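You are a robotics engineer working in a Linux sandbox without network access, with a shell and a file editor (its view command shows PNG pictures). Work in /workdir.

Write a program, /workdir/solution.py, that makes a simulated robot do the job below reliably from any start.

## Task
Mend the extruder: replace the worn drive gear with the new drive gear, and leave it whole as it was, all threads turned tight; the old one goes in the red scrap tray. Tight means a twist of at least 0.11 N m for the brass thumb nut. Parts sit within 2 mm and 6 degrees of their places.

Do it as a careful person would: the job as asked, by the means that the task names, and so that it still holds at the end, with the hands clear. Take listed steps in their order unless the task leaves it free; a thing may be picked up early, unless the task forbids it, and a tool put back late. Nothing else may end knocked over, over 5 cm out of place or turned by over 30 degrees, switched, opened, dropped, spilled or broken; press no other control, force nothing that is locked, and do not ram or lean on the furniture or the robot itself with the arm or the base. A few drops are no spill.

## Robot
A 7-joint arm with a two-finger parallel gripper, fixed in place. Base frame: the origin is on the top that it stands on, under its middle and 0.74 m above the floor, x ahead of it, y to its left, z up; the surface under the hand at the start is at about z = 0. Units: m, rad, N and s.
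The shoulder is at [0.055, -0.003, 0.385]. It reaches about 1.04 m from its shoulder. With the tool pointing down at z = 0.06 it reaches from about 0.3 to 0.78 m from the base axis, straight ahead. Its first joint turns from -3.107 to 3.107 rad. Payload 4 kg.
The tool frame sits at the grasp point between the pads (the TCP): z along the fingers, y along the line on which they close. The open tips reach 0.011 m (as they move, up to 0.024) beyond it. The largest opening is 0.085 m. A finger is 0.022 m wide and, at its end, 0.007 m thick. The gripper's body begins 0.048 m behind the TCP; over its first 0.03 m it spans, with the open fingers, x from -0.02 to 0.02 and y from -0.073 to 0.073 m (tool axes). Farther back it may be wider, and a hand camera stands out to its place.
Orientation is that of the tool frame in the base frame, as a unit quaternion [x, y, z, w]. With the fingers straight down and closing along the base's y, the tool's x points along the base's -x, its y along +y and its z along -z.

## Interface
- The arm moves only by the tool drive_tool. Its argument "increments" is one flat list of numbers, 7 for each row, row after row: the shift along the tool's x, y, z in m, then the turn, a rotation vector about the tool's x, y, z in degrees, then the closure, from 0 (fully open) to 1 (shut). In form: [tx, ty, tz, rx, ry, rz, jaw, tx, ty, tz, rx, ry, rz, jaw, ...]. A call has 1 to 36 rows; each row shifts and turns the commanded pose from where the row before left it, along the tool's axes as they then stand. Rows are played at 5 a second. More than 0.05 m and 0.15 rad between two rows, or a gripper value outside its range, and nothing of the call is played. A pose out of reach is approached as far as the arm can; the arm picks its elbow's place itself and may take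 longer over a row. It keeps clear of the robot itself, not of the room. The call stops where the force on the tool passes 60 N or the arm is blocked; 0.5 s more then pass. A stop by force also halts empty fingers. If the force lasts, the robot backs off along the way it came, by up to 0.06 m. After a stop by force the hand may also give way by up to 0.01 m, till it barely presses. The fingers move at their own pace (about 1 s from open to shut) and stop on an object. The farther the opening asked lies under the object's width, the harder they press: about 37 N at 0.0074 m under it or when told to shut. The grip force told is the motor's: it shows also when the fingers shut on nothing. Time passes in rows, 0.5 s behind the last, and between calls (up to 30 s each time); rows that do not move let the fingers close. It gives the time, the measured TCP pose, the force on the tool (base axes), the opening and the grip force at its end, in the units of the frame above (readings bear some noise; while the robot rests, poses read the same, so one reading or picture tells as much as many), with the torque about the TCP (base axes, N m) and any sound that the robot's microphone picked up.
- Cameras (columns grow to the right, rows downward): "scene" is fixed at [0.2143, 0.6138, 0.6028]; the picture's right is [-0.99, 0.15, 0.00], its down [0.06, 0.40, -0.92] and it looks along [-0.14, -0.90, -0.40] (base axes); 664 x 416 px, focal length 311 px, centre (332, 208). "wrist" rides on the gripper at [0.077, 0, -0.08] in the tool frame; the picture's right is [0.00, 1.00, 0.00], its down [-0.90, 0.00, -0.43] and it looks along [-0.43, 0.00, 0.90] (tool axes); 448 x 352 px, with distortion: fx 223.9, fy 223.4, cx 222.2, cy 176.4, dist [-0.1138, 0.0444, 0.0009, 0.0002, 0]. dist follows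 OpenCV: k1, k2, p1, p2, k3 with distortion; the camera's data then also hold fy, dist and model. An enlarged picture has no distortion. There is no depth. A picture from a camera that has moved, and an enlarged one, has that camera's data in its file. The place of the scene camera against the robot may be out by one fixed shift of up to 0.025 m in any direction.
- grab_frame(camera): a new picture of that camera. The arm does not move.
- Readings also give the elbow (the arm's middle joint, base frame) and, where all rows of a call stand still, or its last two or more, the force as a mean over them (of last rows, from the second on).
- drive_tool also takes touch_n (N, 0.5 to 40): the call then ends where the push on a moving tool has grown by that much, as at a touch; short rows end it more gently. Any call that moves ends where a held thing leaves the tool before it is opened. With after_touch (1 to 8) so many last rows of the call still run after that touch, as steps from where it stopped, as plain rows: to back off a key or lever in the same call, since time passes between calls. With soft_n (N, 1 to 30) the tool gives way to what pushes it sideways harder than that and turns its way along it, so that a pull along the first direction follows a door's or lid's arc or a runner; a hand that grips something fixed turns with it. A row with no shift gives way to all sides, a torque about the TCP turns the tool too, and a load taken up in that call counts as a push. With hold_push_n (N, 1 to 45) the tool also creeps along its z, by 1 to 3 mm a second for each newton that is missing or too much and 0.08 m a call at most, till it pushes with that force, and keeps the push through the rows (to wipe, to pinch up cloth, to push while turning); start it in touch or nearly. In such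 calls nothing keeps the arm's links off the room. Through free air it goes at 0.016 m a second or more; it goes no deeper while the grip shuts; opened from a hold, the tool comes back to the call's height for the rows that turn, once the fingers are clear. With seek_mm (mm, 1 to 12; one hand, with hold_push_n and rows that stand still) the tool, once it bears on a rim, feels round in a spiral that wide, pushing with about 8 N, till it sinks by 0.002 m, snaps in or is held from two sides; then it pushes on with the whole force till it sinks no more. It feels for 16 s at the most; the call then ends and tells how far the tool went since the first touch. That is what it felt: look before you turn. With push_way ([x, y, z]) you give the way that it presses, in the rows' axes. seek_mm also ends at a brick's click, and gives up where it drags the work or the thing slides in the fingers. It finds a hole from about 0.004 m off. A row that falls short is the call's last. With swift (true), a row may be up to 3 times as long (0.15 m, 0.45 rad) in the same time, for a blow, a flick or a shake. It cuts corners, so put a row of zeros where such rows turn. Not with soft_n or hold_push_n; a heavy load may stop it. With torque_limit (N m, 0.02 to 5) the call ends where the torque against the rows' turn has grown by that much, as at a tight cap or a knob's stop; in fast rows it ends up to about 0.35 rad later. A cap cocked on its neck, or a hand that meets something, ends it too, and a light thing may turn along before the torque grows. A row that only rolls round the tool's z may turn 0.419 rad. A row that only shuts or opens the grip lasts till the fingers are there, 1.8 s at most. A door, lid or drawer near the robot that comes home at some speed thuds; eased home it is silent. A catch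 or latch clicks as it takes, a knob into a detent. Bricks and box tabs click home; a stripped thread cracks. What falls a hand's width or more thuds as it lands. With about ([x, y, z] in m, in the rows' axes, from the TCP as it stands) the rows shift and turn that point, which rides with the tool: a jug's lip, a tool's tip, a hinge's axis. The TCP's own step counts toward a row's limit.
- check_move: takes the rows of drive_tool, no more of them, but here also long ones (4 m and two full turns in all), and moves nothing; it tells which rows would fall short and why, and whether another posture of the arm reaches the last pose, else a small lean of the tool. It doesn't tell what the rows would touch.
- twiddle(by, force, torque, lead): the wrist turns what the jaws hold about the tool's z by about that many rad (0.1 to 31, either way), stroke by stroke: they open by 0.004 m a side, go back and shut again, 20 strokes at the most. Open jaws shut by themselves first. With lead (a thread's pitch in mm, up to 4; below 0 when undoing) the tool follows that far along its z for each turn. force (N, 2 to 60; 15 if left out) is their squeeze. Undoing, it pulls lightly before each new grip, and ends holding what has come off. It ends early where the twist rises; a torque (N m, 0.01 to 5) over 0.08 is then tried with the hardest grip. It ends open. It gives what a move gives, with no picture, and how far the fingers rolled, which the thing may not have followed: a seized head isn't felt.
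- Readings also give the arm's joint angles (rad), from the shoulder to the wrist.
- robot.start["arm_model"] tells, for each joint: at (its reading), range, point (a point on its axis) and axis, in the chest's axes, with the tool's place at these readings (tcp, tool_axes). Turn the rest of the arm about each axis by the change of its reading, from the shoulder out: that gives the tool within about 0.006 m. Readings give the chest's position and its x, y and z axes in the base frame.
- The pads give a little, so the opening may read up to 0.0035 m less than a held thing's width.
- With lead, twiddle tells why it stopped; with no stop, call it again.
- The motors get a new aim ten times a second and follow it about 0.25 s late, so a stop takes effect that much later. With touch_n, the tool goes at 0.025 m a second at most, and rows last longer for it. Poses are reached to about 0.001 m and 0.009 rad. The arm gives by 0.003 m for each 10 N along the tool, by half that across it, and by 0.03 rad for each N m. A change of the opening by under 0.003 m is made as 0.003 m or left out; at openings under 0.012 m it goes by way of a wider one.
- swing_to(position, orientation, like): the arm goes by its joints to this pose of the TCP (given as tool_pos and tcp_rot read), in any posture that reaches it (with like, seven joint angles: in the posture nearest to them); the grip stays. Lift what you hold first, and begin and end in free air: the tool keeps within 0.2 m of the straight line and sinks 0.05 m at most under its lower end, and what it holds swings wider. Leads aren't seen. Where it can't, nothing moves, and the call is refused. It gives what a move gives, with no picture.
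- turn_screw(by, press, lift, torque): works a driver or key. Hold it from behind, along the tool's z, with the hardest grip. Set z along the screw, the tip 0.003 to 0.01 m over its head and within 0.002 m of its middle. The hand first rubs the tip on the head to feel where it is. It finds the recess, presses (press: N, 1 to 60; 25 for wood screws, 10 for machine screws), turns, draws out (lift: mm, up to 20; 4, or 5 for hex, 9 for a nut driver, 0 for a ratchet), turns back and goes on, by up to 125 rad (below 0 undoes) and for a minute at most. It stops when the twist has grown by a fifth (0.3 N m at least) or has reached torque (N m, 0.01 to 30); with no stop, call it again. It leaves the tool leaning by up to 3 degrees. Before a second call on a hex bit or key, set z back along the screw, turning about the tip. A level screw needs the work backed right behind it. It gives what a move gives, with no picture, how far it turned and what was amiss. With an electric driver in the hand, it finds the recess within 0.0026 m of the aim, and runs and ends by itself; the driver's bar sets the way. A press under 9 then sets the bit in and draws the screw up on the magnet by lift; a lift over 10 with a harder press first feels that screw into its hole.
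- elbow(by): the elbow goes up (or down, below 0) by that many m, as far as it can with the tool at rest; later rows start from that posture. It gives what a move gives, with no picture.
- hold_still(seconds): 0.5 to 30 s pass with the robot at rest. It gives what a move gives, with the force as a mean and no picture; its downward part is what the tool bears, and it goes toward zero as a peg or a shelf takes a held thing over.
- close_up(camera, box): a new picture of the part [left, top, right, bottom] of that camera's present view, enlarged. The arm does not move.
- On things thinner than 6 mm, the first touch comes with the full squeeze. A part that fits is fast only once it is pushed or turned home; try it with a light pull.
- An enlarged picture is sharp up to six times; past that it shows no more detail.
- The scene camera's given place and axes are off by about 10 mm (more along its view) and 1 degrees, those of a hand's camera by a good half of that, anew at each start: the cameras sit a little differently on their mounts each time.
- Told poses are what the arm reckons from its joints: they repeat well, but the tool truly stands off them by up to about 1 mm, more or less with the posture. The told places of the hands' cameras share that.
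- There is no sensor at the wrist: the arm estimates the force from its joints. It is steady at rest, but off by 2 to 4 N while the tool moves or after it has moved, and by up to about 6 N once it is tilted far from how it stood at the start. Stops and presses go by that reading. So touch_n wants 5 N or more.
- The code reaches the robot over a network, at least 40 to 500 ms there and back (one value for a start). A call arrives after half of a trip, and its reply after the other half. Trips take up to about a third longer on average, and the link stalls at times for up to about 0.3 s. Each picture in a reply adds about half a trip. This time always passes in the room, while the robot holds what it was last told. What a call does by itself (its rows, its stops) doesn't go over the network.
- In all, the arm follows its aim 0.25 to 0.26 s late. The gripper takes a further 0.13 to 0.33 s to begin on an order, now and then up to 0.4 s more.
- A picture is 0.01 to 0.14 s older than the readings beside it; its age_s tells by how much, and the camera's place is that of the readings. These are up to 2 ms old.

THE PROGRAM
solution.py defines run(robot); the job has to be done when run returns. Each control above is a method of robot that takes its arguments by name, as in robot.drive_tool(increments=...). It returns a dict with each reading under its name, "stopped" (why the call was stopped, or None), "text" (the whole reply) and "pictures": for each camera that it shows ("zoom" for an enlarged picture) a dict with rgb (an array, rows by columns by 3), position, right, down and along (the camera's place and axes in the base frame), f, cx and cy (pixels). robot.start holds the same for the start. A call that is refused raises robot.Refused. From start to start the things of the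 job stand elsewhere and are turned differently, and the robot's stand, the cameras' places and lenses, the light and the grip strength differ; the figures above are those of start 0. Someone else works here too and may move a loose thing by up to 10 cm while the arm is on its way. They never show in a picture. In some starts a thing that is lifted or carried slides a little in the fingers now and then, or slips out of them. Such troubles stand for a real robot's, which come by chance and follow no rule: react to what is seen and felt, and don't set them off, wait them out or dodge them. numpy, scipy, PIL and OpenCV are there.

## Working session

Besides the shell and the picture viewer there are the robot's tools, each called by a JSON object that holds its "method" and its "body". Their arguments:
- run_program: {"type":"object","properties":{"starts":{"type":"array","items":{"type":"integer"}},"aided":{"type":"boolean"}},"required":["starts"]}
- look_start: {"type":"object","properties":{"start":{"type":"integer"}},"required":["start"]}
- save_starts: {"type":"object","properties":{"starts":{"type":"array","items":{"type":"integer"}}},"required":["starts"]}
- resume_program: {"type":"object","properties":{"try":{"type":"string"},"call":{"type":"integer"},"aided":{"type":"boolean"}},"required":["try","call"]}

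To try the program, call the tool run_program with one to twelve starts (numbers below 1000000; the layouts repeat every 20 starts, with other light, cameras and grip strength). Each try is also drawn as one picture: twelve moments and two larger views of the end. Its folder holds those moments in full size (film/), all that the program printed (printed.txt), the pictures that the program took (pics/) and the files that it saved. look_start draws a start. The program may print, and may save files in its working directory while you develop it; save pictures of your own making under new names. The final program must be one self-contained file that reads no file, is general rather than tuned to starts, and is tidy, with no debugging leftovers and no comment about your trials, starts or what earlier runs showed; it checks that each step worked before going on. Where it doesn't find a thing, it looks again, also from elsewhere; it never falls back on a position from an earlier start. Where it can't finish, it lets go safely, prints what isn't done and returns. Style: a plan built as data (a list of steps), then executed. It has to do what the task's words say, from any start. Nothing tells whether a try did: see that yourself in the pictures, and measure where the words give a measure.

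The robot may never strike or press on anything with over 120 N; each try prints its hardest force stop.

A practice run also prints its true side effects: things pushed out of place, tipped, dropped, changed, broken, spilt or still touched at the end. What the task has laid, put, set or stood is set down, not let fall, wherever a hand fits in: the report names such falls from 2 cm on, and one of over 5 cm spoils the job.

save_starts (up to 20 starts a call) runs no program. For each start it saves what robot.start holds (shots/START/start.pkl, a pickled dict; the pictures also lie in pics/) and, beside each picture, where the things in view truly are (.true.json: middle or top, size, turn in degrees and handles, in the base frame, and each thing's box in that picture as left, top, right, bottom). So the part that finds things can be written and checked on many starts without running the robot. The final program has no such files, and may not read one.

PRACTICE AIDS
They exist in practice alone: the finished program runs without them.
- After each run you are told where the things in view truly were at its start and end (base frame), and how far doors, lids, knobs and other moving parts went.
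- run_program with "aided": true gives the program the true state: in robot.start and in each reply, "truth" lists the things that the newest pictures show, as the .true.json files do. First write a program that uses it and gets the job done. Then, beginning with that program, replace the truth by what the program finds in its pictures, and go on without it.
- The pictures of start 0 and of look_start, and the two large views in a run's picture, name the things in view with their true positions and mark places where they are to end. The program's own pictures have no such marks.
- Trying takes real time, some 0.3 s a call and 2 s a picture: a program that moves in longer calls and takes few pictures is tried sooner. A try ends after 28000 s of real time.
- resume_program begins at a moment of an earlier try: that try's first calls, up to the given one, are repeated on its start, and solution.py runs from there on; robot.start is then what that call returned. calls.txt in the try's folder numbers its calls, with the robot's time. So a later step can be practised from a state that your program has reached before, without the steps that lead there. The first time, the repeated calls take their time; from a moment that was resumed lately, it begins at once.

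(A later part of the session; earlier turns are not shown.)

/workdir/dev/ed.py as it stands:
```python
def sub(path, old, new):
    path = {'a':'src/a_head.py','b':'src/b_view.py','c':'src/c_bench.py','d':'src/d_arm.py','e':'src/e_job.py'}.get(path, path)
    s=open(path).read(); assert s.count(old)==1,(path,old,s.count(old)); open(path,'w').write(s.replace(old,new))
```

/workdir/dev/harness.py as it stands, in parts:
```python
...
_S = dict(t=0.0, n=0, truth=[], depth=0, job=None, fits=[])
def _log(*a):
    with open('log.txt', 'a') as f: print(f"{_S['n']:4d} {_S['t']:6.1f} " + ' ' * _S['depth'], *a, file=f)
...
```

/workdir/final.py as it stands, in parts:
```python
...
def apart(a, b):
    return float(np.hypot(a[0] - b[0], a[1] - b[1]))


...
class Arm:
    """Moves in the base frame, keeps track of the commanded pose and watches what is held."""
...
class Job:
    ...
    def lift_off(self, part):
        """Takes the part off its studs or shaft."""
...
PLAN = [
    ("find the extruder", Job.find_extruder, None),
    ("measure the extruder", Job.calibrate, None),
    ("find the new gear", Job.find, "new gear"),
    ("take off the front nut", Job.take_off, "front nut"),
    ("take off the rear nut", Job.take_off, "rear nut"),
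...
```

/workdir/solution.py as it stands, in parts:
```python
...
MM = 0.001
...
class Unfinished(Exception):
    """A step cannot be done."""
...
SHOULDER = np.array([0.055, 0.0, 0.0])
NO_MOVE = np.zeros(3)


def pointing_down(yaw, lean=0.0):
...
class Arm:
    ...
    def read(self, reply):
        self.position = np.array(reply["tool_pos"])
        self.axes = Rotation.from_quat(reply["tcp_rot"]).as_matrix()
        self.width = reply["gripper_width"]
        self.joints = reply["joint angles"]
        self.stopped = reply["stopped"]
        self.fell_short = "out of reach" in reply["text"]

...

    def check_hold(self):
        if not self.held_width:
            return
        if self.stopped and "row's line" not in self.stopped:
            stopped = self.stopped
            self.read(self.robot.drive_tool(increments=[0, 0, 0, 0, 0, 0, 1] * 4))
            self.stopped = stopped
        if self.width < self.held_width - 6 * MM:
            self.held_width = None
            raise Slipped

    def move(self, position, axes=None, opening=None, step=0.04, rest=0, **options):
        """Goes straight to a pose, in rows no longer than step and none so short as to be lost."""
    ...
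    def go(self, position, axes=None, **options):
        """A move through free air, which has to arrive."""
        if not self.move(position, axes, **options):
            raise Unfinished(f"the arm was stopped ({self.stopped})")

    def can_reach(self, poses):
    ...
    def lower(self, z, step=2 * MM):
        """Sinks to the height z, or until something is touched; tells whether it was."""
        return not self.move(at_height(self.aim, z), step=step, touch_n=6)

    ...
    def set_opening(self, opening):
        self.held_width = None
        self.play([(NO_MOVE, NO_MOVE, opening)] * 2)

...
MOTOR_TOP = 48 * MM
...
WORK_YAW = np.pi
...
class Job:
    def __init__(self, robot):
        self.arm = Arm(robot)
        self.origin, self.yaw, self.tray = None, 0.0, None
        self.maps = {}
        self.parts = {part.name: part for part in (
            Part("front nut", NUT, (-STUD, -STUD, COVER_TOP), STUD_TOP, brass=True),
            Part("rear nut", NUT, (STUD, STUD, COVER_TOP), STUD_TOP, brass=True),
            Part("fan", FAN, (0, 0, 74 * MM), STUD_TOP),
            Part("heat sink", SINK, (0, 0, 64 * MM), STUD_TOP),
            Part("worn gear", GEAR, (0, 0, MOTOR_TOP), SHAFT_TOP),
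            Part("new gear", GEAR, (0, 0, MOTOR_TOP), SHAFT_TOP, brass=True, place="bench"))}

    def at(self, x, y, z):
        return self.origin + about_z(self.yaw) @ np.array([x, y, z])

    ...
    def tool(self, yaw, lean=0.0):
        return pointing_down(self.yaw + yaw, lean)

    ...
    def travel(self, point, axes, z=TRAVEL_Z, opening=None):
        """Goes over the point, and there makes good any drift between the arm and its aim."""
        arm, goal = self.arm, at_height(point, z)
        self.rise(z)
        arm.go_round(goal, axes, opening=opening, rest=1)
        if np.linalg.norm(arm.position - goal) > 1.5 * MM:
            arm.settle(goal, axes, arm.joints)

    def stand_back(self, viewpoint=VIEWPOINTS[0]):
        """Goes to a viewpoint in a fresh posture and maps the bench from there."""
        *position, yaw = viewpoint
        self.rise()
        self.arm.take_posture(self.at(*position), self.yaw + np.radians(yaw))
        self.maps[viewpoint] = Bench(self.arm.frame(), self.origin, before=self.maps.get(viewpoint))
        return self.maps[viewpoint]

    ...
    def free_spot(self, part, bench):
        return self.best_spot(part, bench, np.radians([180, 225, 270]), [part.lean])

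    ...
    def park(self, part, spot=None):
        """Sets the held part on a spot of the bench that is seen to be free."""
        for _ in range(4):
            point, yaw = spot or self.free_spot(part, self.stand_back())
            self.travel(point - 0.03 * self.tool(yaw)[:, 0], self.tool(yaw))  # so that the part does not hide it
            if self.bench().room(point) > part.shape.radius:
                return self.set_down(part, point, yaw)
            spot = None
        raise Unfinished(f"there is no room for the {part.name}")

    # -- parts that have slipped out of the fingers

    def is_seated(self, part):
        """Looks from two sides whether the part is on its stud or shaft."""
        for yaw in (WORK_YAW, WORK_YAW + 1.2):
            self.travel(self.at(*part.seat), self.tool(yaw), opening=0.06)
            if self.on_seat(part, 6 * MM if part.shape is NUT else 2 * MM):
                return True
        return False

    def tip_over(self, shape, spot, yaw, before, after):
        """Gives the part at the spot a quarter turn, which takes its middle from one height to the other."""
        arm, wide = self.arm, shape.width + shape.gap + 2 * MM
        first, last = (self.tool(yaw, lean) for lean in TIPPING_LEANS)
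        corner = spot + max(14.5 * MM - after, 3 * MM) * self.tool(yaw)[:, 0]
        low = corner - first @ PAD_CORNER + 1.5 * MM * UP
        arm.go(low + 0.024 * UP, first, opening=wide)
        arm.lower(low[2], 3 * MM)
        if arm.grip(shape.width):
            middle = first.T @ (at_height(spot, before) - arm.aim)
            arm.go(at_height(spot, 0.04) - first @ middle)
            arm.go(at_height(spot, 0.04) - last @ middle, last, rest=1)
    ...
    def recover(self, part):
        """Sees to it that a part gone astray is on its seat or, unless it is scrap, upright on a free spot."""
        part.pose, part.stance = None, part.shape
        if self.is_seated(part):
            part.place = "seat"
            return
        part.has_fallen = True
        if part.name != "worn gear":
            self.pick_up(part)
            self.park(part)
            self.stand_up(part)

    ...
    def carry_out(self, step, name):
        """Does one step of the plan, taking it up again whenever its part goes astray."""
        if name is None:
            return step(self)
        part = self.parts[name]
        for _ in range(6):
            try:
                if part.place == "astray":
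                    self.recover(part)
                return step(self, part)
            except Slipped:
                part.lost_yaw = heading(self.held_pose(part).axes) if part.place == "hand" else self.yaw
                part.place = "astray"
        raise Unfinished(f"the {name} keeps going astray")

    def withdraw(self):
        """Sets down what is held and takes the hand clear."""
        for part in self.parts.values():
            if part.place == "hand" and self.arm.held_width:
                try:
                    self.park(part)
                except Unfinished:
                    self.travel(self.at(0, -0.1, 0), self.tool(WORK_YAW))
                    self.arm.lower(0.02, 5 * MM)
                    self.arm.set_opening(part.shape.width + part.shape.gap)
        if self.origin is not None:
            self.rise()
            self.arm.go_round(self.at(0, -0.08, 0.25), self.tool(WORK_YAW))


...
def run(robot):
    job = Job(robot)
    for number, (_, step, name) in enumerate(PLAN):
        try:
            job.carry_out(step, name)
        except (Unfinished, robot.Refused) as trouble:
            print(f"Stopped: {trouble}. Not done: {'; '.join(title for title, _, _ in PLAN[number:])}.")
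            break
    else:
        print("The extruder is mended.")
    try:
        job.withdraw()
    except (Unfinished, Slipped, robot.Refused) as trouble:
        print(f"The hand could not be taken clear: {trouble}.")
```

```bash
cd /workdir && ls runs | tail -20; cat build.sh; cat dev/ed.py; cat dev/harness.py; ls runs/029_start217; sed -n 55,90p runs/029_start217/calls.txt | cut -c1-220
```

```text
028_start53
028_start64
028_start74
028_start9
028_start93
029_start210
029_start211
029_start212
029_start213
029_start214
029_start215
029_start216
029_start217
029_start218
029_start219
029_start220
029_start223
030_start217
031_start217
032_start217
#!/bin/sh
cd /workdir
cat src/*.py > final.py
if [ "$1" = final ]; then cp final.py solution.py; else cat final.py dev/harness.py $1 > solution.py; fi
python3 -c "import ast;ast.parse(open('solution.py').read())" && wc -l final.py
def sub(path, old, new):
    path = {'a':'src/a_head.py','b':'src/b_view.py','c':'src/c_bench.py','d':'src/d_arm.py','e':'src/e_job.py'}.get(path, path)
    s=open(path).read(); assert s.count(old)==1,(path,old,s.count(old)); open(path,'w').write(s.replace(old,new))


# ======================= development harness =======================
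import pickle, time, traceback, functools
np.set_printoptions(precision=1, suppress=True, linewidth=200)
_S = dict(t=0.0, n=0, truth=[], depth=0, job=None, fits=[])
def _log(*a):
    with open('log.txt', 'a') as f: print(f"{_S['n']:4d} {_S['t']:6.1f} " + ' ' * _S['depth'], *a, file=f)
def _E(p):
    j = _S['job']
    return (np.asarray(p) if j.origin is None else about_z(j.yaw).T @ (np.asarray(p) - j.origin)) * 1000
_SHORT = {'brass thumb nut': 'nut', 'extruder fan': 'fan', 'extruder heat sink': 'sink', 'worn drive gear': 'worn', 'new drive gear': 'new', 'red scrap tray': 'tray'}
def _truths():
    return [(_SHORT[t['name']], np.array([*t['centre'][:2], t['foot_top_z'][1]]), t['yaw'], t['tilt']) for t in _S['truth'] if t['name'] in _SHORT and 'centre' in t]
def _near(p):
    T = _truths()
    if not T: return ''
    n, c, y, tl = min(T, key=lambda t: np.linalg.norm(t[1] - p))
    return f"true {n} {_E(c)} yaw {(y - np.degrees(_S['job'].yaw) + 180) % 360 - 180:.0f} tilt {tl}"
def _fmt(x):
    if isinstance(x, Part): return x.name
    if isinstance(x, Pose): return f"<{_E(x.position)} {np.degrees(wrap(heading(x.axes) - _S['job'].yaw)):.1f} s{x.score:.2f}>"
    if isinstance(x, Shape): return [k for k, v in globals().items() if v is x][0]
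    if isinstance(x, np.ndarray): return str(_E(x)) if x.shape == (3,) else '.'
    if isinstance(x, (float, np.floating)): return f'{x:.4g}'
    if isinstance(x, (tuple, list)): return '(' + ','.join(map(_fmt, x)) + ')'
    if isinstance(x, (Bench, View)): return '.'
    return str(x)
class _Rec:
    def __init__(s, r): s._r = r; s.start = r.start; s.Refused = r.Refused
    def __getattr__(s, name):
        def call(**kw):
            r = getattr(s._r, name)(**kw); _S['n'] += 1; _S['t'] = r.get('time_s', _S['t'])
            if r.get('pictures') and 'truth' in r: _S['truth'] = r['truth']
            if name == 'grab_frame': _log('frame', ' '.join(f"{n}({','.join(str(int(round(v))) for v in _E(c))}{'/%d' % tl if tl else ''})" for n, c, y, tl in _truths()))
            elif name not in ('close_up', 'check_move'):
                known = ('time_s', 'tool_pos', 'tcp_rot', 'wrist_force', 'torque', 'gripper_width', 'gripper_force', 'joint angles', 'elbow', 'chest position', 'chest axes', "joints allow a turn about the tool's z of", 'mean force')
                extra = [l[:60] if "row's line" in l else l[:300] for l in r['text'].split('\n') if l.split(':')[0] not in known]
                R = Rotation.from_quat(r['tcp_rot']).as_matrix()
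                _log(f"~{name[:5]} {len(kw.get('increments', [])) // 7} {[k for k in kw if k.endswith(('_n', '_mm'))] or ''} p={_E(r['tool_pos'])} y={np.degrees(heading(R) - _S['job'].yaw) % 360:.1f} F={r['wrist_force']} Tz={r['torque'][2]} w={r['gripper_width'] * 1000:.1f} g={r['gripper_force']} j3={r['joint angles'][2]:.2f}", extra or '')
            return r
        return call
def _wrap(cls, name, enter=True):
    f = getattr(cls, name)
    @functools.wraps(f)
    def g(self, *a, **k):
        if cls is Job: _S['job'] = self
        head = f"{name}({', '.join(map(_fmt, a))})"
        if enter: _log('>', head)
        _S['depth'] += 1
        try: r = f(self, *a, **k)
        except BaseException as e:
            _S['depth'] -= 1; _log('!', name, repr(e)); raise
        _S['depth'] -= 1
        if r is not None or not enter: _log('=', head if not enter else name, '->', _fmt(r), _near(r.position) if isinstance(r, Pose) else '')
        if name in ('check_grip', 'pick_up', 'take') and a[0].hold is not None:
            _log('  hold', a[0].hold.position * 1000, 'lean %.1f' % np.degrees(np.arcsin(a[0].hold.axes[0, 2])), _fmt(self.held_pose(a[0])), _near(self.held_pose(a[0]).position))
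        if name == 'look_at' and r: _log('  now', _fmt(a[0].stance), _fmt(a[0].pose), _near(a[0].pose.position))
        if name == 'calibrate': _log('  mount', self.arm.mount * 1000, self.origin * 1000, np.degrees(self.yaw))
        return r
    setattr(cls, name, g)
for _n in [n for n, v in vars(Job).items() if callable(v) and not n.startswith('_') and n not in ('at', 'tool', 'local', 'others', 'seated', 'rise', 'travel', 'bench', 'hand_room', 'held_pose', 'rolls', 'carry_out', 'fitting_axes', 'look_for', 'note_hold', 'look_again', 'best_spot', 'is_part', 'let_go')]:
    _wrap(Job, _n, _n not in ('look_at', 'on_seat', 'nut_top', 'free_spot', 'tipping_spot', 'best_grasp', 'suspects', 'look_for_cover', 'take', 'check_grip', 'in_reach'))
_search = View.search
def _search2(self, shape, guess, reach, spread=np.pi):
    r = _search(self, shape, guess, reach, spread)
    self.n = _S['n']; arm = _S['job'].arm
    _S['fits'].append(dict(n=_S['n'], shape=_fmt(shape), guess=(guess.position, guess.axes), reach=reach, spread=spread, out=(r.position, r.axes, r.score), mount=arm.mount.copy(), truth=_truths(), tool=(arm.position, arm.axes), held=arm.held_width, E=(_S['job'].origin, _S['job'].yaw), pic={k: v for k, v in self.picture.items() if k != 'rgb'}))
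    _log('  search', _fmt(shape), _fmt(r))
    return r
View.search = _search2
PLAN = [(t, getattr(Job, s.__name__), n) for t, s, n in PLAN]
_run = run
def run(robot):
    try: _run(_Rec(robot))
    except BaseException:
        _log(traceback.format_exc()); print(traceback.format_exc()[-120:])
    finally:
        pickle.dump(_S['fits'], open('fits.pkl', 'wb'))
calls.txt
film
film.png
pics
printed.txt
solution.py
55 144.6 s close_up
56 145.7 s drive_tool
57 147.4 s drive_tool
58 147.6 s close_up
59 149.2 s drive_tool
60 150.3 s drive_tool
61 151.2 s drive_tool
62 152.7 s drive_tool
63 152.9 s grab_frame
64 154.2 s drive_tool
65 156.2 s drive_tool
66 157.7 s drive_tool
67 158.7 s drive_tool
68 160.0 s drive_tool
69 162.0 s drive_tool
```

```bash
cd /workdir && for r in 029 030 031 032; do echo == $r; cat runs/${r}_start217/printed.txt | cut -c1-600; tail -5 runs/${r}_start217/calls.txt; ls runs/${r}_start217; done; cat src/a_head.py | head -80
```

```text
== 029
Stopped: the arm was stopped (stopped in row 3: the held thing left the tool; the commanded pose is now the measured one). Not done: take off the front nut; take off the rear nut; take off the fan; take off the heat sink; put the worn gear in the scrap tray; put on the new gear; put on the heat sink; put on the fan; screw on the rear nut; screw on the front nut; tighten the rear nut; tighten the front nut; inspect the extruder.
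65 156.2 s drive_tool
66 157.7 s drive_tool
67 158.7 s drive_tool
68 160.0 s drive_tool
69 162.0 s drive_tool
calls.txt
film
film.png
pics
printed.txt
solution.py
== 030
156.2 [0.3897, -0.4133, 0.0429] 0.0 33.0 stopped in row 4: the held thing left the tool; the commanded pose is now the measured one False
61 151.2 s drive_tool
62 152.7 s drive_tool
63 152.9 s grab_frame
64 154.2 s drive_tool
65 156.2 s drive_tool
calls.txt
film
film.png
printed.txt
solution.py
== 031
157.1 [0.389, -0.4119, 0.0403] 0.0176 42.6 None False
62 152.7 s drive_tool
63 152.9 s grab_frame
64 154.2 s drive_tool
65 155.6 s drive_tool
66 157.1 s drive_tool
calls.txt
film
film.png
printed.txt
solution.py
== 032
158.8 [0.3894, -0.4113, 0.1372] 0.0176 42.9 None False
63 152.9 s grab_frame
64 154.2 s drive_tool
65 155.6 s drive_tool
66 157.1 s drive_tool
67 158.8 s drive_tool
calls.txt
film
film.png
printed.txt
solution.py
"""Mend the extruder: swap its worn drive gear for the new one and close it up again."""
from dataclasses import dataclass, field

import cv2
import numpy as np
from scipy.optimize import least_squares, minimize
from scipy.spatial.transform import Rotation

MM = 0.001
UP = np.array([0.0, 0.0, 1.0])
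TRAY_SIZE = np.array([0.09, 0.07, 0.02])


class Unfinished(Exception):
    """A step cannot be done."""


class Slipped(Exception):
    """The part has left the fingers and may lie anywhere."""


def rotation(vector):
    return Rotation.from_rotvec(vector).as_matrix()


def about_z(yaw):
    return rotation(yaw * UP)


def wrap(angle, period=2 * np.pi):
    return (angle + period / 2) % period - period / 2


def at_height(point, z):
    return np.array([point[0], point[1], z])


def apart(a, b):
    return float(np.hypot(a[0] - b[0], a[1] - b[1]))


def heading(axes):
    return float(np.arctan2(axes[1, 0], axes[0, 0]))


# ---------------------------------------------------------------- the parts
# An outline lists edge samples of a part's top face: rows of point and tangent, in mm from
# the middle of that face.

def circle(radius, count, x=0.0, y=0.0, z=0.0):
    angle = np.linspace(0, 2 * np.pi, count, endpoint=False)
    cos, sin, zero = np.cos(angle), np.sin(angle), np.zeros(count)
    return np.c_[x + radius * cos, y + radius * sin, z + zero, -sin, cos, zero]


def line(start, end, count):
    start, way = np.array([*start, 0.0]), np.array([end[0] - start[0], end[1] - start[1], 0.0])
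    share = (np.arange(count)[:, None] + 0.5) / count
    return np.c_[start + share * way, np.tile(way / np.linalg.norm(way), (count, 1))]


def repeated(outline, count):
    turns = [about_z(2 * np.pi * k / count).T for k in range(count)]
    return np.vstack([np.c_[outline[:, :3] @ turn, outline[:, 3:] @ turn] for turn in turns])


def teeth(root, tip, count, crest, gap):
    """A toothed rim; crest and gap are the shares of a pitch that lie flat at tip and root."""
    shares = [-crest / 2, crest / 2, (1 - gap) / 2, (1 + gap) / 2, 1 - crest / 2]
    corners = [(radius * np.cos(2 * np.pi * share / count), radius * np.sin(2 * np.pi * share / count))
               for radius, share in zip([tip, tip, root, root, tip], shares)]
    return repeated(np.vstack([line(a, b, 1) for a, b in zip(corners, corners[1:])]), count)


def fan_outline():
    quarter = [line((20, -16), (20, 16), 10), circle(2.25, 10, 15.5, 15.5),
               line((10, 1.1), (17, 1.1), 2), line((10, -1.1), (17, -1.1), 2)]
    return np.vstack([repeated(np.vstack(quarter), 4), circle(8.0, 60), circle(17.6, 28)])
```

```bash
cd /workdir && grep -l "left the tool" runs/*/log.txt | head -50; grep -h "left the tool" runs/*/log.txt | cut -c1-330 | head -40
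```

```text
runs/013_start17/log.txt
runs/013_start4/log.txt
runs/016_start4/log.txt
runs/016_start6/log.txt
runs/018_start19/log.txt
runs/019_start22/log.txt
runs/019_start27/log.txt
runs/019_start31/log.txt
runs/020_start33/log.txt
runs/020_start34/log.txt
runs/020_start36/log.txt
runs/020_start39/log.txt
runs/021_start37/log.txt
runs/021_start39/log.txt
 271  518.4    ~drive 4  p=[ 15.2  15.  139.9] y=180.0 F=[-0.3, -1.1, -1.1] Tz=-0.04 w=0.0 g=30.3 j3=0.23 ['heard: thud', 'stopped in row 4: the held thing left the tool; the commanded pose is now the measured one']
 323  606.9    ~drive 8  p=[-14.8 -24.  139.7] y=186.0 F=[-1.0, 0.1, 0.4] Tz=-0.05 w=0.0 g=31.3 j3=0.17 ['heard: thud', 'stopped in row 7: the held thing left the tool; the commanded pose is now the measured one']
 458  699.4     ~drive 6  p=[ -37.1 -103.4  139.2] y=210.0 F=[-1.0, -0.2, 1.5] Tz=-0.08 w=0.0 g=30.8 j3=0.07 ['stopped in row 6: the held thing left the tool; the commanded pose is now the measured one']
 513  753.4     ~drive 6  p=[ -36.1 -101.9  105.4] y=210.1 F=[-2.1, 0.7, 0.6] Tz=-0.06 w=0.0 g=29.7 j3=0.07 ['stopped in row 5: the held thing left the tool; the commanded pose is now the measured one']
 208  440.2     ~drive 6  p=[  -8.5 -134.1  135.8] y=326.3 F=[0.7, 0.4, 0.9] Tz=0.03 w=0.0 g=35.0 j3=-0.74 ['heard: thud', 'stopped in row 6: the held thing left the tool; the commanded pose is now the measured one']
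 341  627.8      ~drive 4  p=[  22.  -168.4   42.3] y=140.2 F=[0.9, 1.0, 0.2] Tz=0.13 w=0.0 g=34.5 j3=-0.25 ['stopped in row 4: the held thing left the tool; the commanded pose is now the measured one']
 296  542.6     ~drive 7  p=[100.7 -35.9 181.5] y=231.4 F=[0.7, -0.7, -1.5] Tz=0.11 w=29.3 g=0.0 j3=0.02 ['heard: thud', 'stopped in row 4: the held thing left the tool; the commanded pose is now the measured one']
 508  826.9     ~drive 6  p=[  35.8 -102.8  114.8] y=219.7 F=[1.2, -0.1, -0.2] Tz=0.1 w=0.0 g=33.9 j3=0.08 ['stopped in row 5: the held thing left the tool; the commanded pose is now the measured one']
 751 1103.4      ~drive 4  p=[  31.1 -101.4  145.2] y=191.5 F=[-0.1, -0.3, 1.2] Tz=0.06 w=0.0 g=31.4 j3=0.21 ['heard: thud', 'stopped in row 1: the held thing left the tool; the commanded pose is now the measured one']
 200  381.4    ~drive 6  p=[  24.7 -166.9   99.4] y=271.1 F=[1.6, 0.0, -0.1] Tz=0.02 w=0.0 g=31.6 j3=0.01 ['stopped in row 4: the held thing left the tool; the commanded pose is now the measured one']
 106  271.0    ~drive 7  p=[108.  -60.5 139.9] y=225.0 F=[-0.7, -0.6, -1.1] Tz=-0.15 w=25.2 g=1.2 j3=-0.00 ['heard: thud', 'stopped in row 7: the held thing left the tool; the commanded pose is now the measured one']
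 351  634.3     ~drive 5  p=[ -3.1 -54.5 139.3] y=191.9 F=[-1.7, 2.2, -0.9] Tz=0.11 w=0.0 g=29.2 j3=0.16 ['heard: thud', 'stops so far: 1, the hardest at 60 N', 'stopped in row 3: the held thing left the tool; the commanded pose is now the measured one']
 106  274.6    ~drive 7  p=[-106.6  -21.1  140.1] y=224.9 F=[-1.7, 1.1, -1.4] Tz=-0.17 w=25.2 g=0.8 j3=-0.42 ['heard: thud', 'stopped in row 7: the held thing left the tool; the commanded pose is now the measured one']
 123  299.4    ~drive 10  p=[ 65.5 -59.6 139.9] y=313.8 F=[-0.8, -0.1, -0.1] Tz=0.14 w=4.3 g=1.2 j3=-0.42 ['heard: thud', 'stopped in row 10: the held thing left the tool; the commanded pose is now the measured one']
 201  399.7   ~drive 4  p=[  2.2 -91.4 217.5] y=214.7 F=[-1.1, 0.6, 0.2] Tz=0.15 w=0.0 g=34.1 j3=0.05 ['heard: thud', 'stopped in row 4: the held thing left the tool; the commanded pose is now the measured one']
 104  275.8    ~drive 17  p=[ 33.1 -82.7 139.9] y=304.9 F=[0.0, 0.9, 0.3] Tz=0.06 w=26.4 g=1.2 j3=-0.37 ['heard: thud', 'stopped in row 17: the held thing left the tool; the commanded pose is now the measured one']
 279  498.4     ~drive 2  p=[-22.9 -78.2  34.7] y=280.4 F=[-0.9, 0.9, 1.6] Tz=0.14 w=0.0 g=28.6 j3=-0.18 ['stopped in row 1: the held thing left the tool; the commanded pose is now the measured one']
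 251  469.8    ~drive 6  p=[ 36.7 -69.8 105.9] y=290.3 F=[-0.1, -1.6, 0.2] Tz=-0.15 w=5.9 g=1.2 j3=-0.14 ['stopped in row 5: the held thing left the tool; the commanded pose is now the measured one']
 225  458.6    ~drive 6  p=[  -3.5 -161.9  138.6] y=209.8 F=[-1.1, 0.6, 0.3] Tz=-0.02 w=0.0 g=30.4 j3=0.14 ['stopped in row 6: the held thing left the tool; the commanded pose is now the measured one']
 126  349.6    ~drive 8  p=[  0.5   0.4 123.7] y=180.0 F=[0.8, -0.2, -1.2] Tz=-0.23 w=29.1 g=0.5 j3=0.23 ['stopped in row 8: the held thing left the tool; the commanded pose is now the measured one']
  90  274.4    ~drive 6  p=[ -23.4 -139.5  139.4] y=179.8 F=[-0.7, -0.5, -0.6] Tz=0.07 w=0.0 g=34.1 j3=0.21 ['heard: thud', 'stopped in row 6: the held thing left the tool; the commanded pose is now the measured one']
```

```bash
cd /workdir && cat dev/resume100.py; cat dev/inject.py; cat dev/short.py; grep -n "^NUT\|^GEAR\|^FAN\|^SINK\|^FALLEN" -A3 src/a_head.py; sed -n 80,125p src/a_head.py
```

```text
def _lost(job):
    p = job.parts['front nut']; p.place = 'astray'; p.tight_z = 0.0931; p.lost_yaw = job.yaw
PLAN.insert(3, ('lost', _lost, None))
del PLAN[5:]
# dev only: lets parts drop on their way, to practise the recovery
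import random
_DROPS = 3
_travel = Job.travel
def _travel2(job, point, axes, z=TRAVEL_Z, opening=None):
    arm = job.arm
    held = [p for p in job.parts.values() if p.place == 'hand' and arm.held_width]
    if held and apart(point, arm.aim) > 0.03:
        part = held[0]; key = (part.name, apart(point, job.origin) < 0.03)
        if key in _S['drops']:
            _S['drops'].remove(key); rnd = _S['rnd']; job.rise()
            goal = at_height(point, z); n = int(np.ceil(np.linalg.norm(goal - arm.aim) / 0.04)); k = rnd.randint(0, n - 1)
            w = part.shape.width + 0.004; arm.held_width = None
            _log('DROP', key, _E(arm.aim), _E(goal), k, n)
            arm.play([((goal - arm.aim) / n, NO_MOVE, w if i >= k else 0.0) for i in range(n)] + [(NO_MOVE, NO_MOVE, w)] * 6)
            raise Slipped
    return _travel(job, point, axes, z, opening)
Job.travel = _travel2
_run2 = run
def run(robot):
    rnd = _S['rnd'] = random.Random(int(np.asarray(robot.start['pictures']['wrist']['rgb']).sum()))
    keys = [(n, b) for n in ('front nut', 'rear nut', 'fan', 'heat sink') for b in (False, True)] + [('worn gear', False), ('new gear', True)] * 2
    _S['drops'] = set(rnd.sample(keys, _DROPS)); _log('drops', _S['drops'])
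    _run2(robot)
del PLAN[3:]
137:NUT = Shape(np.vstack([circle(2.25, 40), circle(3.25, 16), circle(3.75, 16), teeth(8.0, 8.85, 20, 0.2, 0.42)]),
138-            2 * np.pi / 20, 0.25 * MM, 18 * MM, 9 * MM, 26.5 * MM, 7 * MM, round=True)
139:GEAR = Shape(np.vstack([circle(2.68, 60), teeth(6.27, 6.98, 26, 0.25, 0.3)]),
140-             2 * np.pi / 26, 0.2 * MM, 13.6 * MM, 14 * MM, 30 * MM, 4.6 * MM, round=True)
141:FAN = Shape(fan_outline(), np.pi / 2, 0.5 * MM, 40 * MM, 10 * MM, 25 * MM, 12 * MM)
142:SINK = Shape(sink_outline(), np.pi, 0.4 * MM, 40 * MM, 11 * MM, 24.5 * MM, 12 * MM)
143-COVER = Shape(cover_outline(), np.pi, 0.5 * MM, 40 * MM)
144-HUB = Shape(circle(8.0, 48), 0.0, 0.7 * MM, 16 * MM)
145-
146:NUT_ON_EDGE = Shape(roller_outline(8.8, (-4.5, 4.5), [(-4.5, 8.5), (4.5, 8.5)]),
147-                    np.pi, 0.35 * MM, 18 * MM, 18 * MM, 27 * MM, 8 * MM, length=9 * MM, tips=1)
148:GEAR_ON_SIDE = Shape(roller_outline(6.8, (-2.5, 7), [(-7, 6.0), (-2.6, 6.5), (7, 6.6)]),
149-                     2 * np.pi, 0.3 * MM, 13.6 * MM, 13.6 * MM, 26 * MM, 8 * MM, length=14 * MM, tips=1)
150:GEAR_INVERTED = Shape(np.vstack([circle(2.88, 50), circle(6.33, 70)]),
151-                      0.0, 0.25 * MM, 13.6 * MM, 14 * MM, 26 * MM, 7 * MM, round=True, tips=2)
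152:FAN_INVERTED = Shape(np.vstack([square_outline(), repeated(circle(2.25, 10, 15.5, 15.5), 4), circle(18.6, 28)]),
153-                     np.pi / 2, 0.5 * MM, 40 * MM, 10 * MM, 25 * MM, 12 * MM, tips=2)
154:SINK_INVERTED = Shape(np.vstack([square_outline(), repeated(circle(2.25, 16, 15.5, 15.5), 2)]),
155-                      np.pi, 0.5 * MM, 40 * MM, 11 * MM, 25 * MM, 12 * MM, tips=2, weight=0.62)
156:FALLEN = {NUT: [NUT_ON_EDGE], GEAR: [GEAR_ON_SIDE, GEAR_INVERTED], FAN: [FAN_INVERTED], SINK: [SINK_INVERTED]}
157-
158-

def sink_outline():
    half = [circle(2.25, 12, 15.5, 15.5, -8.5)]
    for k in range(11):
        x = (k - 5) * 3.87
        first, last = (-12 if k < 2 else -20), (12 if k > 8 else 20)
        half += [line((x + 0.65, first), (x + 0.65, last), 10 if k in (0, 10) else 4),
                 line((x - 0.6, last), (x + 0.6, last), 3)]
    return repeated(np.vstack(half), 2)


def cover_outline():
    """The fan with both nuts on it."""
    fan = fan_outline()
    hidden = np.linalg.norm(np.abs(fan[:, :2]) - 15.5, axis=1) < 11
    nut = np.vstack([circle(radius, 20, 15.5, 15.5, 9) for radius in (2.25, 3.75)])
    return np.vstack([fan[~(hidden & (fan[:, 0] * fan[:, 1] > 0))], repeated(nut, 2)])


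def roller_outline(radius, ribs, ends):
    """A ribbed cylinder that lies along x: ribs is the span of its ribs, ends lists the x and radius of its rims."""
    rows = [[x, radius * np.sin(angle), radius * (np.cos(angle) - 1), 1, 0, 0]
            for angle in np.radians([-85, -60, -45, -30, -15, 0, 15, 30, 45, 60, 85])
            for x in np.linspace(ribs[0] + 0.8, ribs[1] - 0.8, 5)]
    rows += [[x, rim * np.sin(angle), rim * np.cos(angle) - radius, 0, np.cos(angle), -np.sin(angle)]
             for angle in np.radians(np.linspace(-75, 75, 24)) for x, rim in ends]
    return np.array(rows)


def square_outline():
    return repeated(line((20, -17), (20, 17), 14), 4)


@dataclass(frozen=True, eq=False)
class Shape:
    """A part as it stands or lies in one way."""
    outline: np.ndarray
    period: float  # the turn after which the outline repeats
    grain: float  # the size of its finest detail
    width: float  # along y, between the fingers
    height: float = 0.0
    grip_z: float = 0.0  # the TCP's height over the underside in a grip
    gap: float = 0.0  # how much wider than the part the fingers open
    round: bool = False
    length: float = None  # along x, for a cylinder that lies on its side
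    tips: int = 0  # the quarter turns that it is away from upright
```

View /workdir/runs/029_start217/film.png

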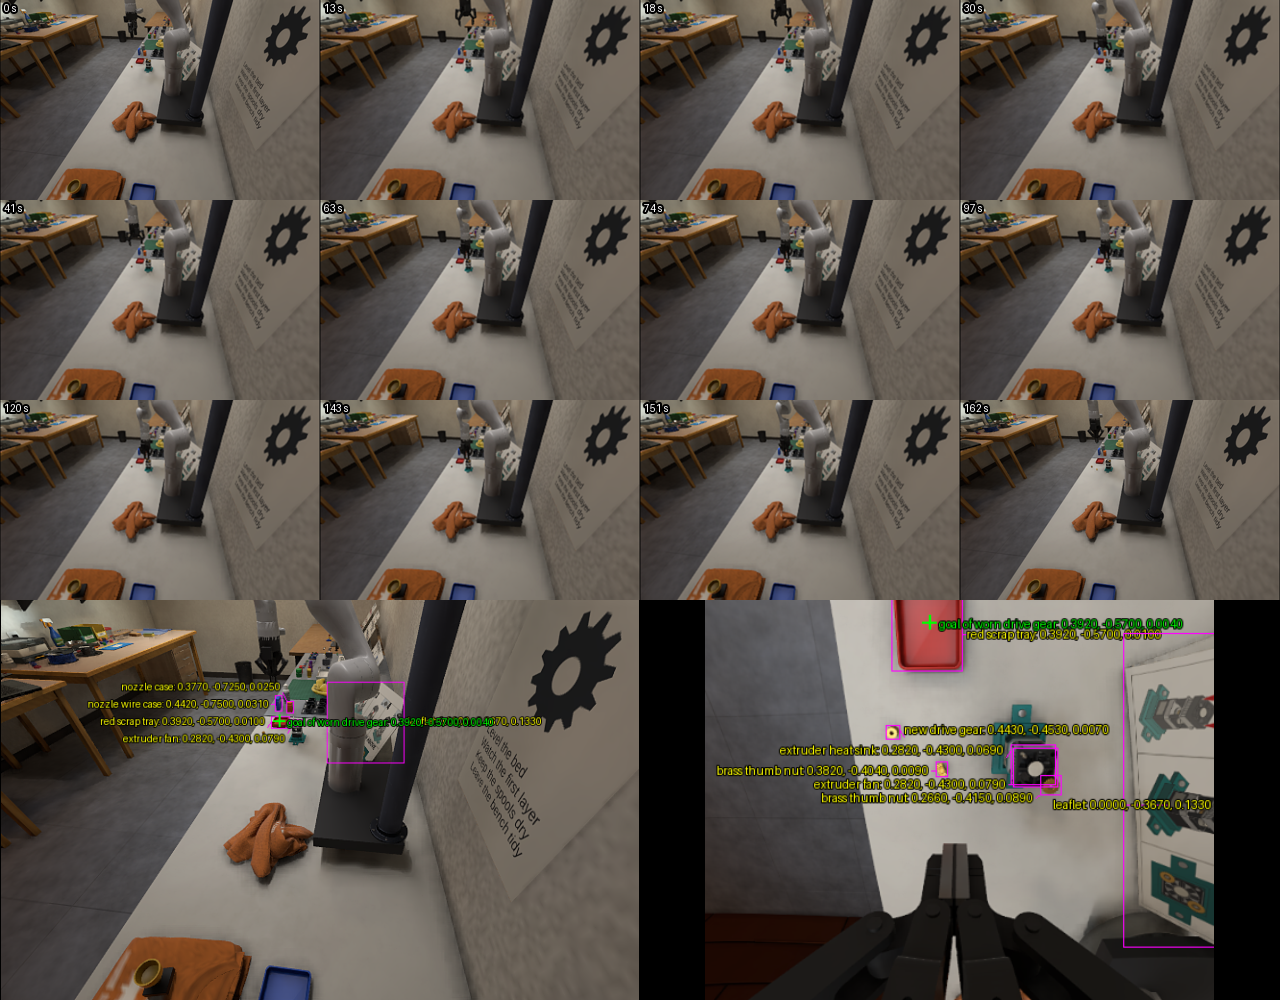

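```bash
cd /workdir && cp -r src src_029 && cat > /tmp/e1.py <<'EOF'
from ed import sub
sub('d', '''NO_MOVE = np.zeros(3)
''', '''NO_MOVE = np.zeros(3)
LEFT_THE_TOOL = "left the tool"
''')
sub('d', '''    def check_hold(self):
        if not self.held_width:
            return
        if self.stopped and "row's line" not in self.stopped:
            stopped = self.stopped
            self.read(self.robot.drive_tool(increments=[0, 0, 0, 0, 0, 0, 1] * 4))
            self.stopped = stopped
        if self.width < self.held_width - 6 * MM:
            self.held_width = None
            raise Slipped
''', '''    def check_hold(self):
        """Raises Slipped if what was held has left the fingers, even where they have caught it again."""
        if not self.held_width:
            return
        stopped = self.stopped or ""
        if (stopped and "row's line" not in stopped) or self.width < self.held_width - 6 * MM:
            self.read(self.robot.drive_tool(increments=[0, 0, 0, 0, 0, 0, 1] * 4))
            self.stopped = stopped or None
        if LEFT_THE_TOOL in stopped or self.width < self.held_width - 6 * MM:
            self.held_width = self.width if self.width > 3 * MM else None
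            raise Slipped
''')
sub('d', '''        """A move through free air, which has to arrive."""
        if not self.move(position, axes, **options):
            raise Unfinished(f"the arm was stopped ({self.stopped})")
''', '''        """A move through free air, which has to arrive; it goes on where a fallen part comes clear of the fingers."""
        for _ in range(3):
            if self.move(position, axes, **options):
                return
            if LEFT_THE_TOOL not in self.stopped:
                break
        raise Unfinished(f"the arm was stopped ({self.stopped})")
''')
sub('e', '''    # -- parts that have slipped out of the fingers

''', '''    # -- parts that have slipped out of the fingers

    def put_aside(self, part):
        """Lowers a part, however it sits in the fingers, until it touches the bench, and lets go."""
        if self.arm.aim[2] > MOTOR_TOP:
            try:
                point, yaw = self.free_spot(part, self.stand_back())
            except Unfinished:
                point, yaw = self.at(0, -0.1, 0), WORK_YAW
            self.travel(point, self.tool(yaw, part.lean))
        self.arm.lower(0.02, 3 * MM)
        self.arm.set_opening(part.shape.width + part.shape.gap)

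''')
sub('e', '''        part.pose, part.stance = None, part.shape
        if self.is_seated(part):
''', '''        part.pose, part.stance = None, part.shape
        if self.arm.held_width:
            self.put_aside(part)
        if self.is_seated(part):
''')
sub('e', '''        part = self.parts[name]
        for _ in range(6):
''', '''        part = self.in_work = self.parts[name]
        for _ in range(6):
''')
sub('e', '''        self.maps = {}
''', '''        self.maps, self.in_work = {}, None
''')
sub('e', '''        for part in self.parts.values():
            if part.place == "hand" and self.arm.held_width:
                try:
                    self.park(part)
                except Unfinished:
                    self.travel(self.at(0, -0.1, 0), self.tool(WORK_YAW))
                    self.arm.lower(0.02, 5 * MM)
                    self.arm.set_opening(part.shape.width + part.shape.gap)
        if self.origin is not None:
''', '''        while self.arm.held_width:
            with suppress(Slipped):
                self.put_aside(self.in_work)
        if self.origin is not None:
''')
sub('a', '''from dataclasses import dataclass, field
''', '''from contextlib import suppress
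from dataclasses import dataclass, field
''')
sub('e', '''    except (Unfinished, Slipped, robot.Refused) as trouble:
        print(f"The hand could''', '''    except (Unfinished, robot.Refused) as trouble:
        print(f"The hand could''')
EOF
PYTHONPATH=$PYTHONPATH:dev python3 /tmp/e1.py && ./build.sh final && awk 'length>120' solution.py; grep -n "held_width" solution.py
```

```text
1384 final.py
428:        self.held_width = None
464:        if not self.held_width:
467:        if (stopped and "row's line" not in stopped) or self.width < self.held_width - 6 * MM:
470:        if LEFT_THE_TOOL in stopped or self.width < self.held_width - 6 * MM:
471:            self.held_width = self.width if self.width > 3 * MM else None
511:        self.held_width = None
517:        self.held_width = self.width if abs(self.width - width) < 2.5 * MM else None
518:        return self.held_width is not None
547:        self.go_round(position, axes, opening=0.0 if self.held_width else WIDEST)
1114:        if self.arm.held_width:
1343:        while self.arm.held_width:
```

```bash
cd /workdir && cat > /tmp/e2.py <<'EOF'
from ed import sub
sub('e', '''        while self.arm.held_width:
            with suppress(Slipped):
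                self.put_aside(self.in_work)
        if self.origin is not None:
''', '''        if self.arm.held_width:
            with suppress(Slipped):
                self.put_aside(self.in_work)
        if self.origin is not None:
''')
sub('e', '''    except (Unfinished, robot.Refused) as trouble:
        print(f"The hand could''', '''    except (Unfinished, Slipped, robot.Refused) as trouble:
        print(f"The hand could''')
EOF
PYTHONPATH=$PYTHONPATH:dev python3 /tmp/e2.py
cat > dev/fake.py <<'EOF'
# dev only: makes some replies say that the held thing left the tool, to practise what follows
_FAKE = {('front nut', 'low'), ('front nut', 'stale'), ('rear nut', 'high'), ('fan', 'high'), ('heat sink', 'low')}
_read = Arm.read
def _read2(arm, reply):
    _read(arm, reply)
    job = _S['job']
    if job is None or job.in_work is None or arm.stopped or not hasattr(arm, 'aim'): return
    part, z, key = job.in_work, arm.position[2], None
    if arm.held_width and part.place == 'hand' and apart(arm.position, job.origin) > 0.04:
        key = (part.name, 'low' if z < 0.048 else 'high')
    elif not arm.held_width and part.place == 'astray' and z > 0.1:
        key = (part.name, 'stale')
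    if key in _FAKE:
        _FAKE.remove(key); _log('FAKE', key)
        arm.stopped = 'stopped in row 3: the held thing left the tool; the commanded pose is now the measured one'
Arm.read = _read2
def _hold_and_fail(job, part):
    job.lift_off(part); raise Unfinished('practice stop')
PLAN[7:] = [('fail', _hold_and_fail, 'worn gear')]
EOF
./build.sh dev/fake.py
```

```text
1384 final.py
```

{"method": "run_program", "body": {"starts": [217,42], "aided": true}}

```text
start 217: the program ran to its end; ended at 603 s after 343 calls; force stops 0; side effects: none; picture: runs/033_start217/film.png
truly, at the start (base frame, m): new drive gear middle [0.443, -0.453, 0.007], turned 64.0 degrees; extruder heat sink middle [0.282, -0.43, 0.069], turned 90.0 degrees; extruder fan middle [0.282, -0.43, 0.079], turned 90.0 degrees; brass thumb nut middle [0.297, -0.446, 0.089], turned 90.0 degrees; brass thumb nut middle [0.266, -0.415, 0.089], turned 90.0 degrees; red scrap tray top [0.392, -0.57, 0.004], turned 90.0 degrees; red scrap tray middle [0.392, -0.57, 0.01], turned 90.0 degrees; leaflet middle [0.0, -0.367, 0.133], turned 110.0 degrees; nozzle case middle [0.377, -0.725, 0.025], turned 90.0 degrees; nozzle wire case middle [0.442, -0.75, 0.031], turned 90.0 degrees
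truly, at the end (base frame, m): new drive gear middle [0.443, -0.453, 0.007], turned 64.0 degrees; extruder heat sink middle [0.283, -0.538, 0.006], turned 90.0 degrees; extruder fan middle [0.42, -0.351, 0.005], turned 90.0 degrees; brass thumb nut middle [0.39, -0.412, 0.005], turned -169.0 degrees; brass thumb nut middle [0.378, -0.472, 0.005], turned -168.0 degrees; worn drive gear middle [0.355, -0.352, 0.007], turned 135.0 degrees; red scrap tray top [0.392, -0.57, 0.004], turned 90.0 degrees; red scrap tray middle [0.392, -0.57, 0.01], turned 90.0 degrees; nozzle case middle [0.377, -0.725, 0.025], turned 90.0 degrees; nozzle wire case middle [0.442, -0.75, 0.031], turned 90.0 degrees; leaflet middle [0.0, -0.367, 0.133], turned 110.0 degrees
Stopped: practice stop. Not done: fail.

start 42: the program ran to its end; ended at 650 s after 326 calls; force stops 0; side effects: none; picture: runs/033_start42/film.png
truly, at the start (base frame, m): new drive gear middle [0.335, 0.059, 0.007], turned -150.0 degrees; extruder heat sink middle [0.33, -0.118, 0.069], turned -180.0 degrees; extruder fan middle [0.33, -0.118, 0.079], turned -180.0 degrees; brass thumb nut middle [0.346, -0.102, 0.089], turned -180.0 degrees; brass thumb nut middle [0.314, -0.134, 0.089], turned -180.0 degrees; red scrap tray top [0.47, -0.008, 0.004], turned -180.0 degrees; leaflet middle [0.225, -0.353, 0.133], turned 163.0 degrees
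truly, at the end (base frame, m): new drive gear middle [0.335, 0.059, 0.007], turned -150.0 degrees; extruder heat sink middle [0.39, 0.043, 0.006], turned 180.0 degrees; extruder fan middle [0.437, -0.1, 0.005], turned -135.0 degrees; brass thumb nut middle [0.348, -0.01, 0.005], turned -46.0 degrees; brass thumb nut middle [0.39, -0.04, 0.005], turned -29.0 degrees; worn drive gear middle [0.33, -0.053, 0.007], turned -90.0 degrees; red scrap tray top [0.47, -0.008, 0.004], turned -180.0 degrees; red scrap tray middle [0.47, -0.008, 0.01], turned -180.0 degrees; leaflet middle [0.225, -0.353, 0.133], turned 163.0 degrees; nozzle case middle [0.625, -0.023, 0.025], turned -180.0 degrees; nozzle wire case middle [0.65, 0.042, 0.031], turned -180.0 degrees
Stopped: practice stop. Not done: fail.
```

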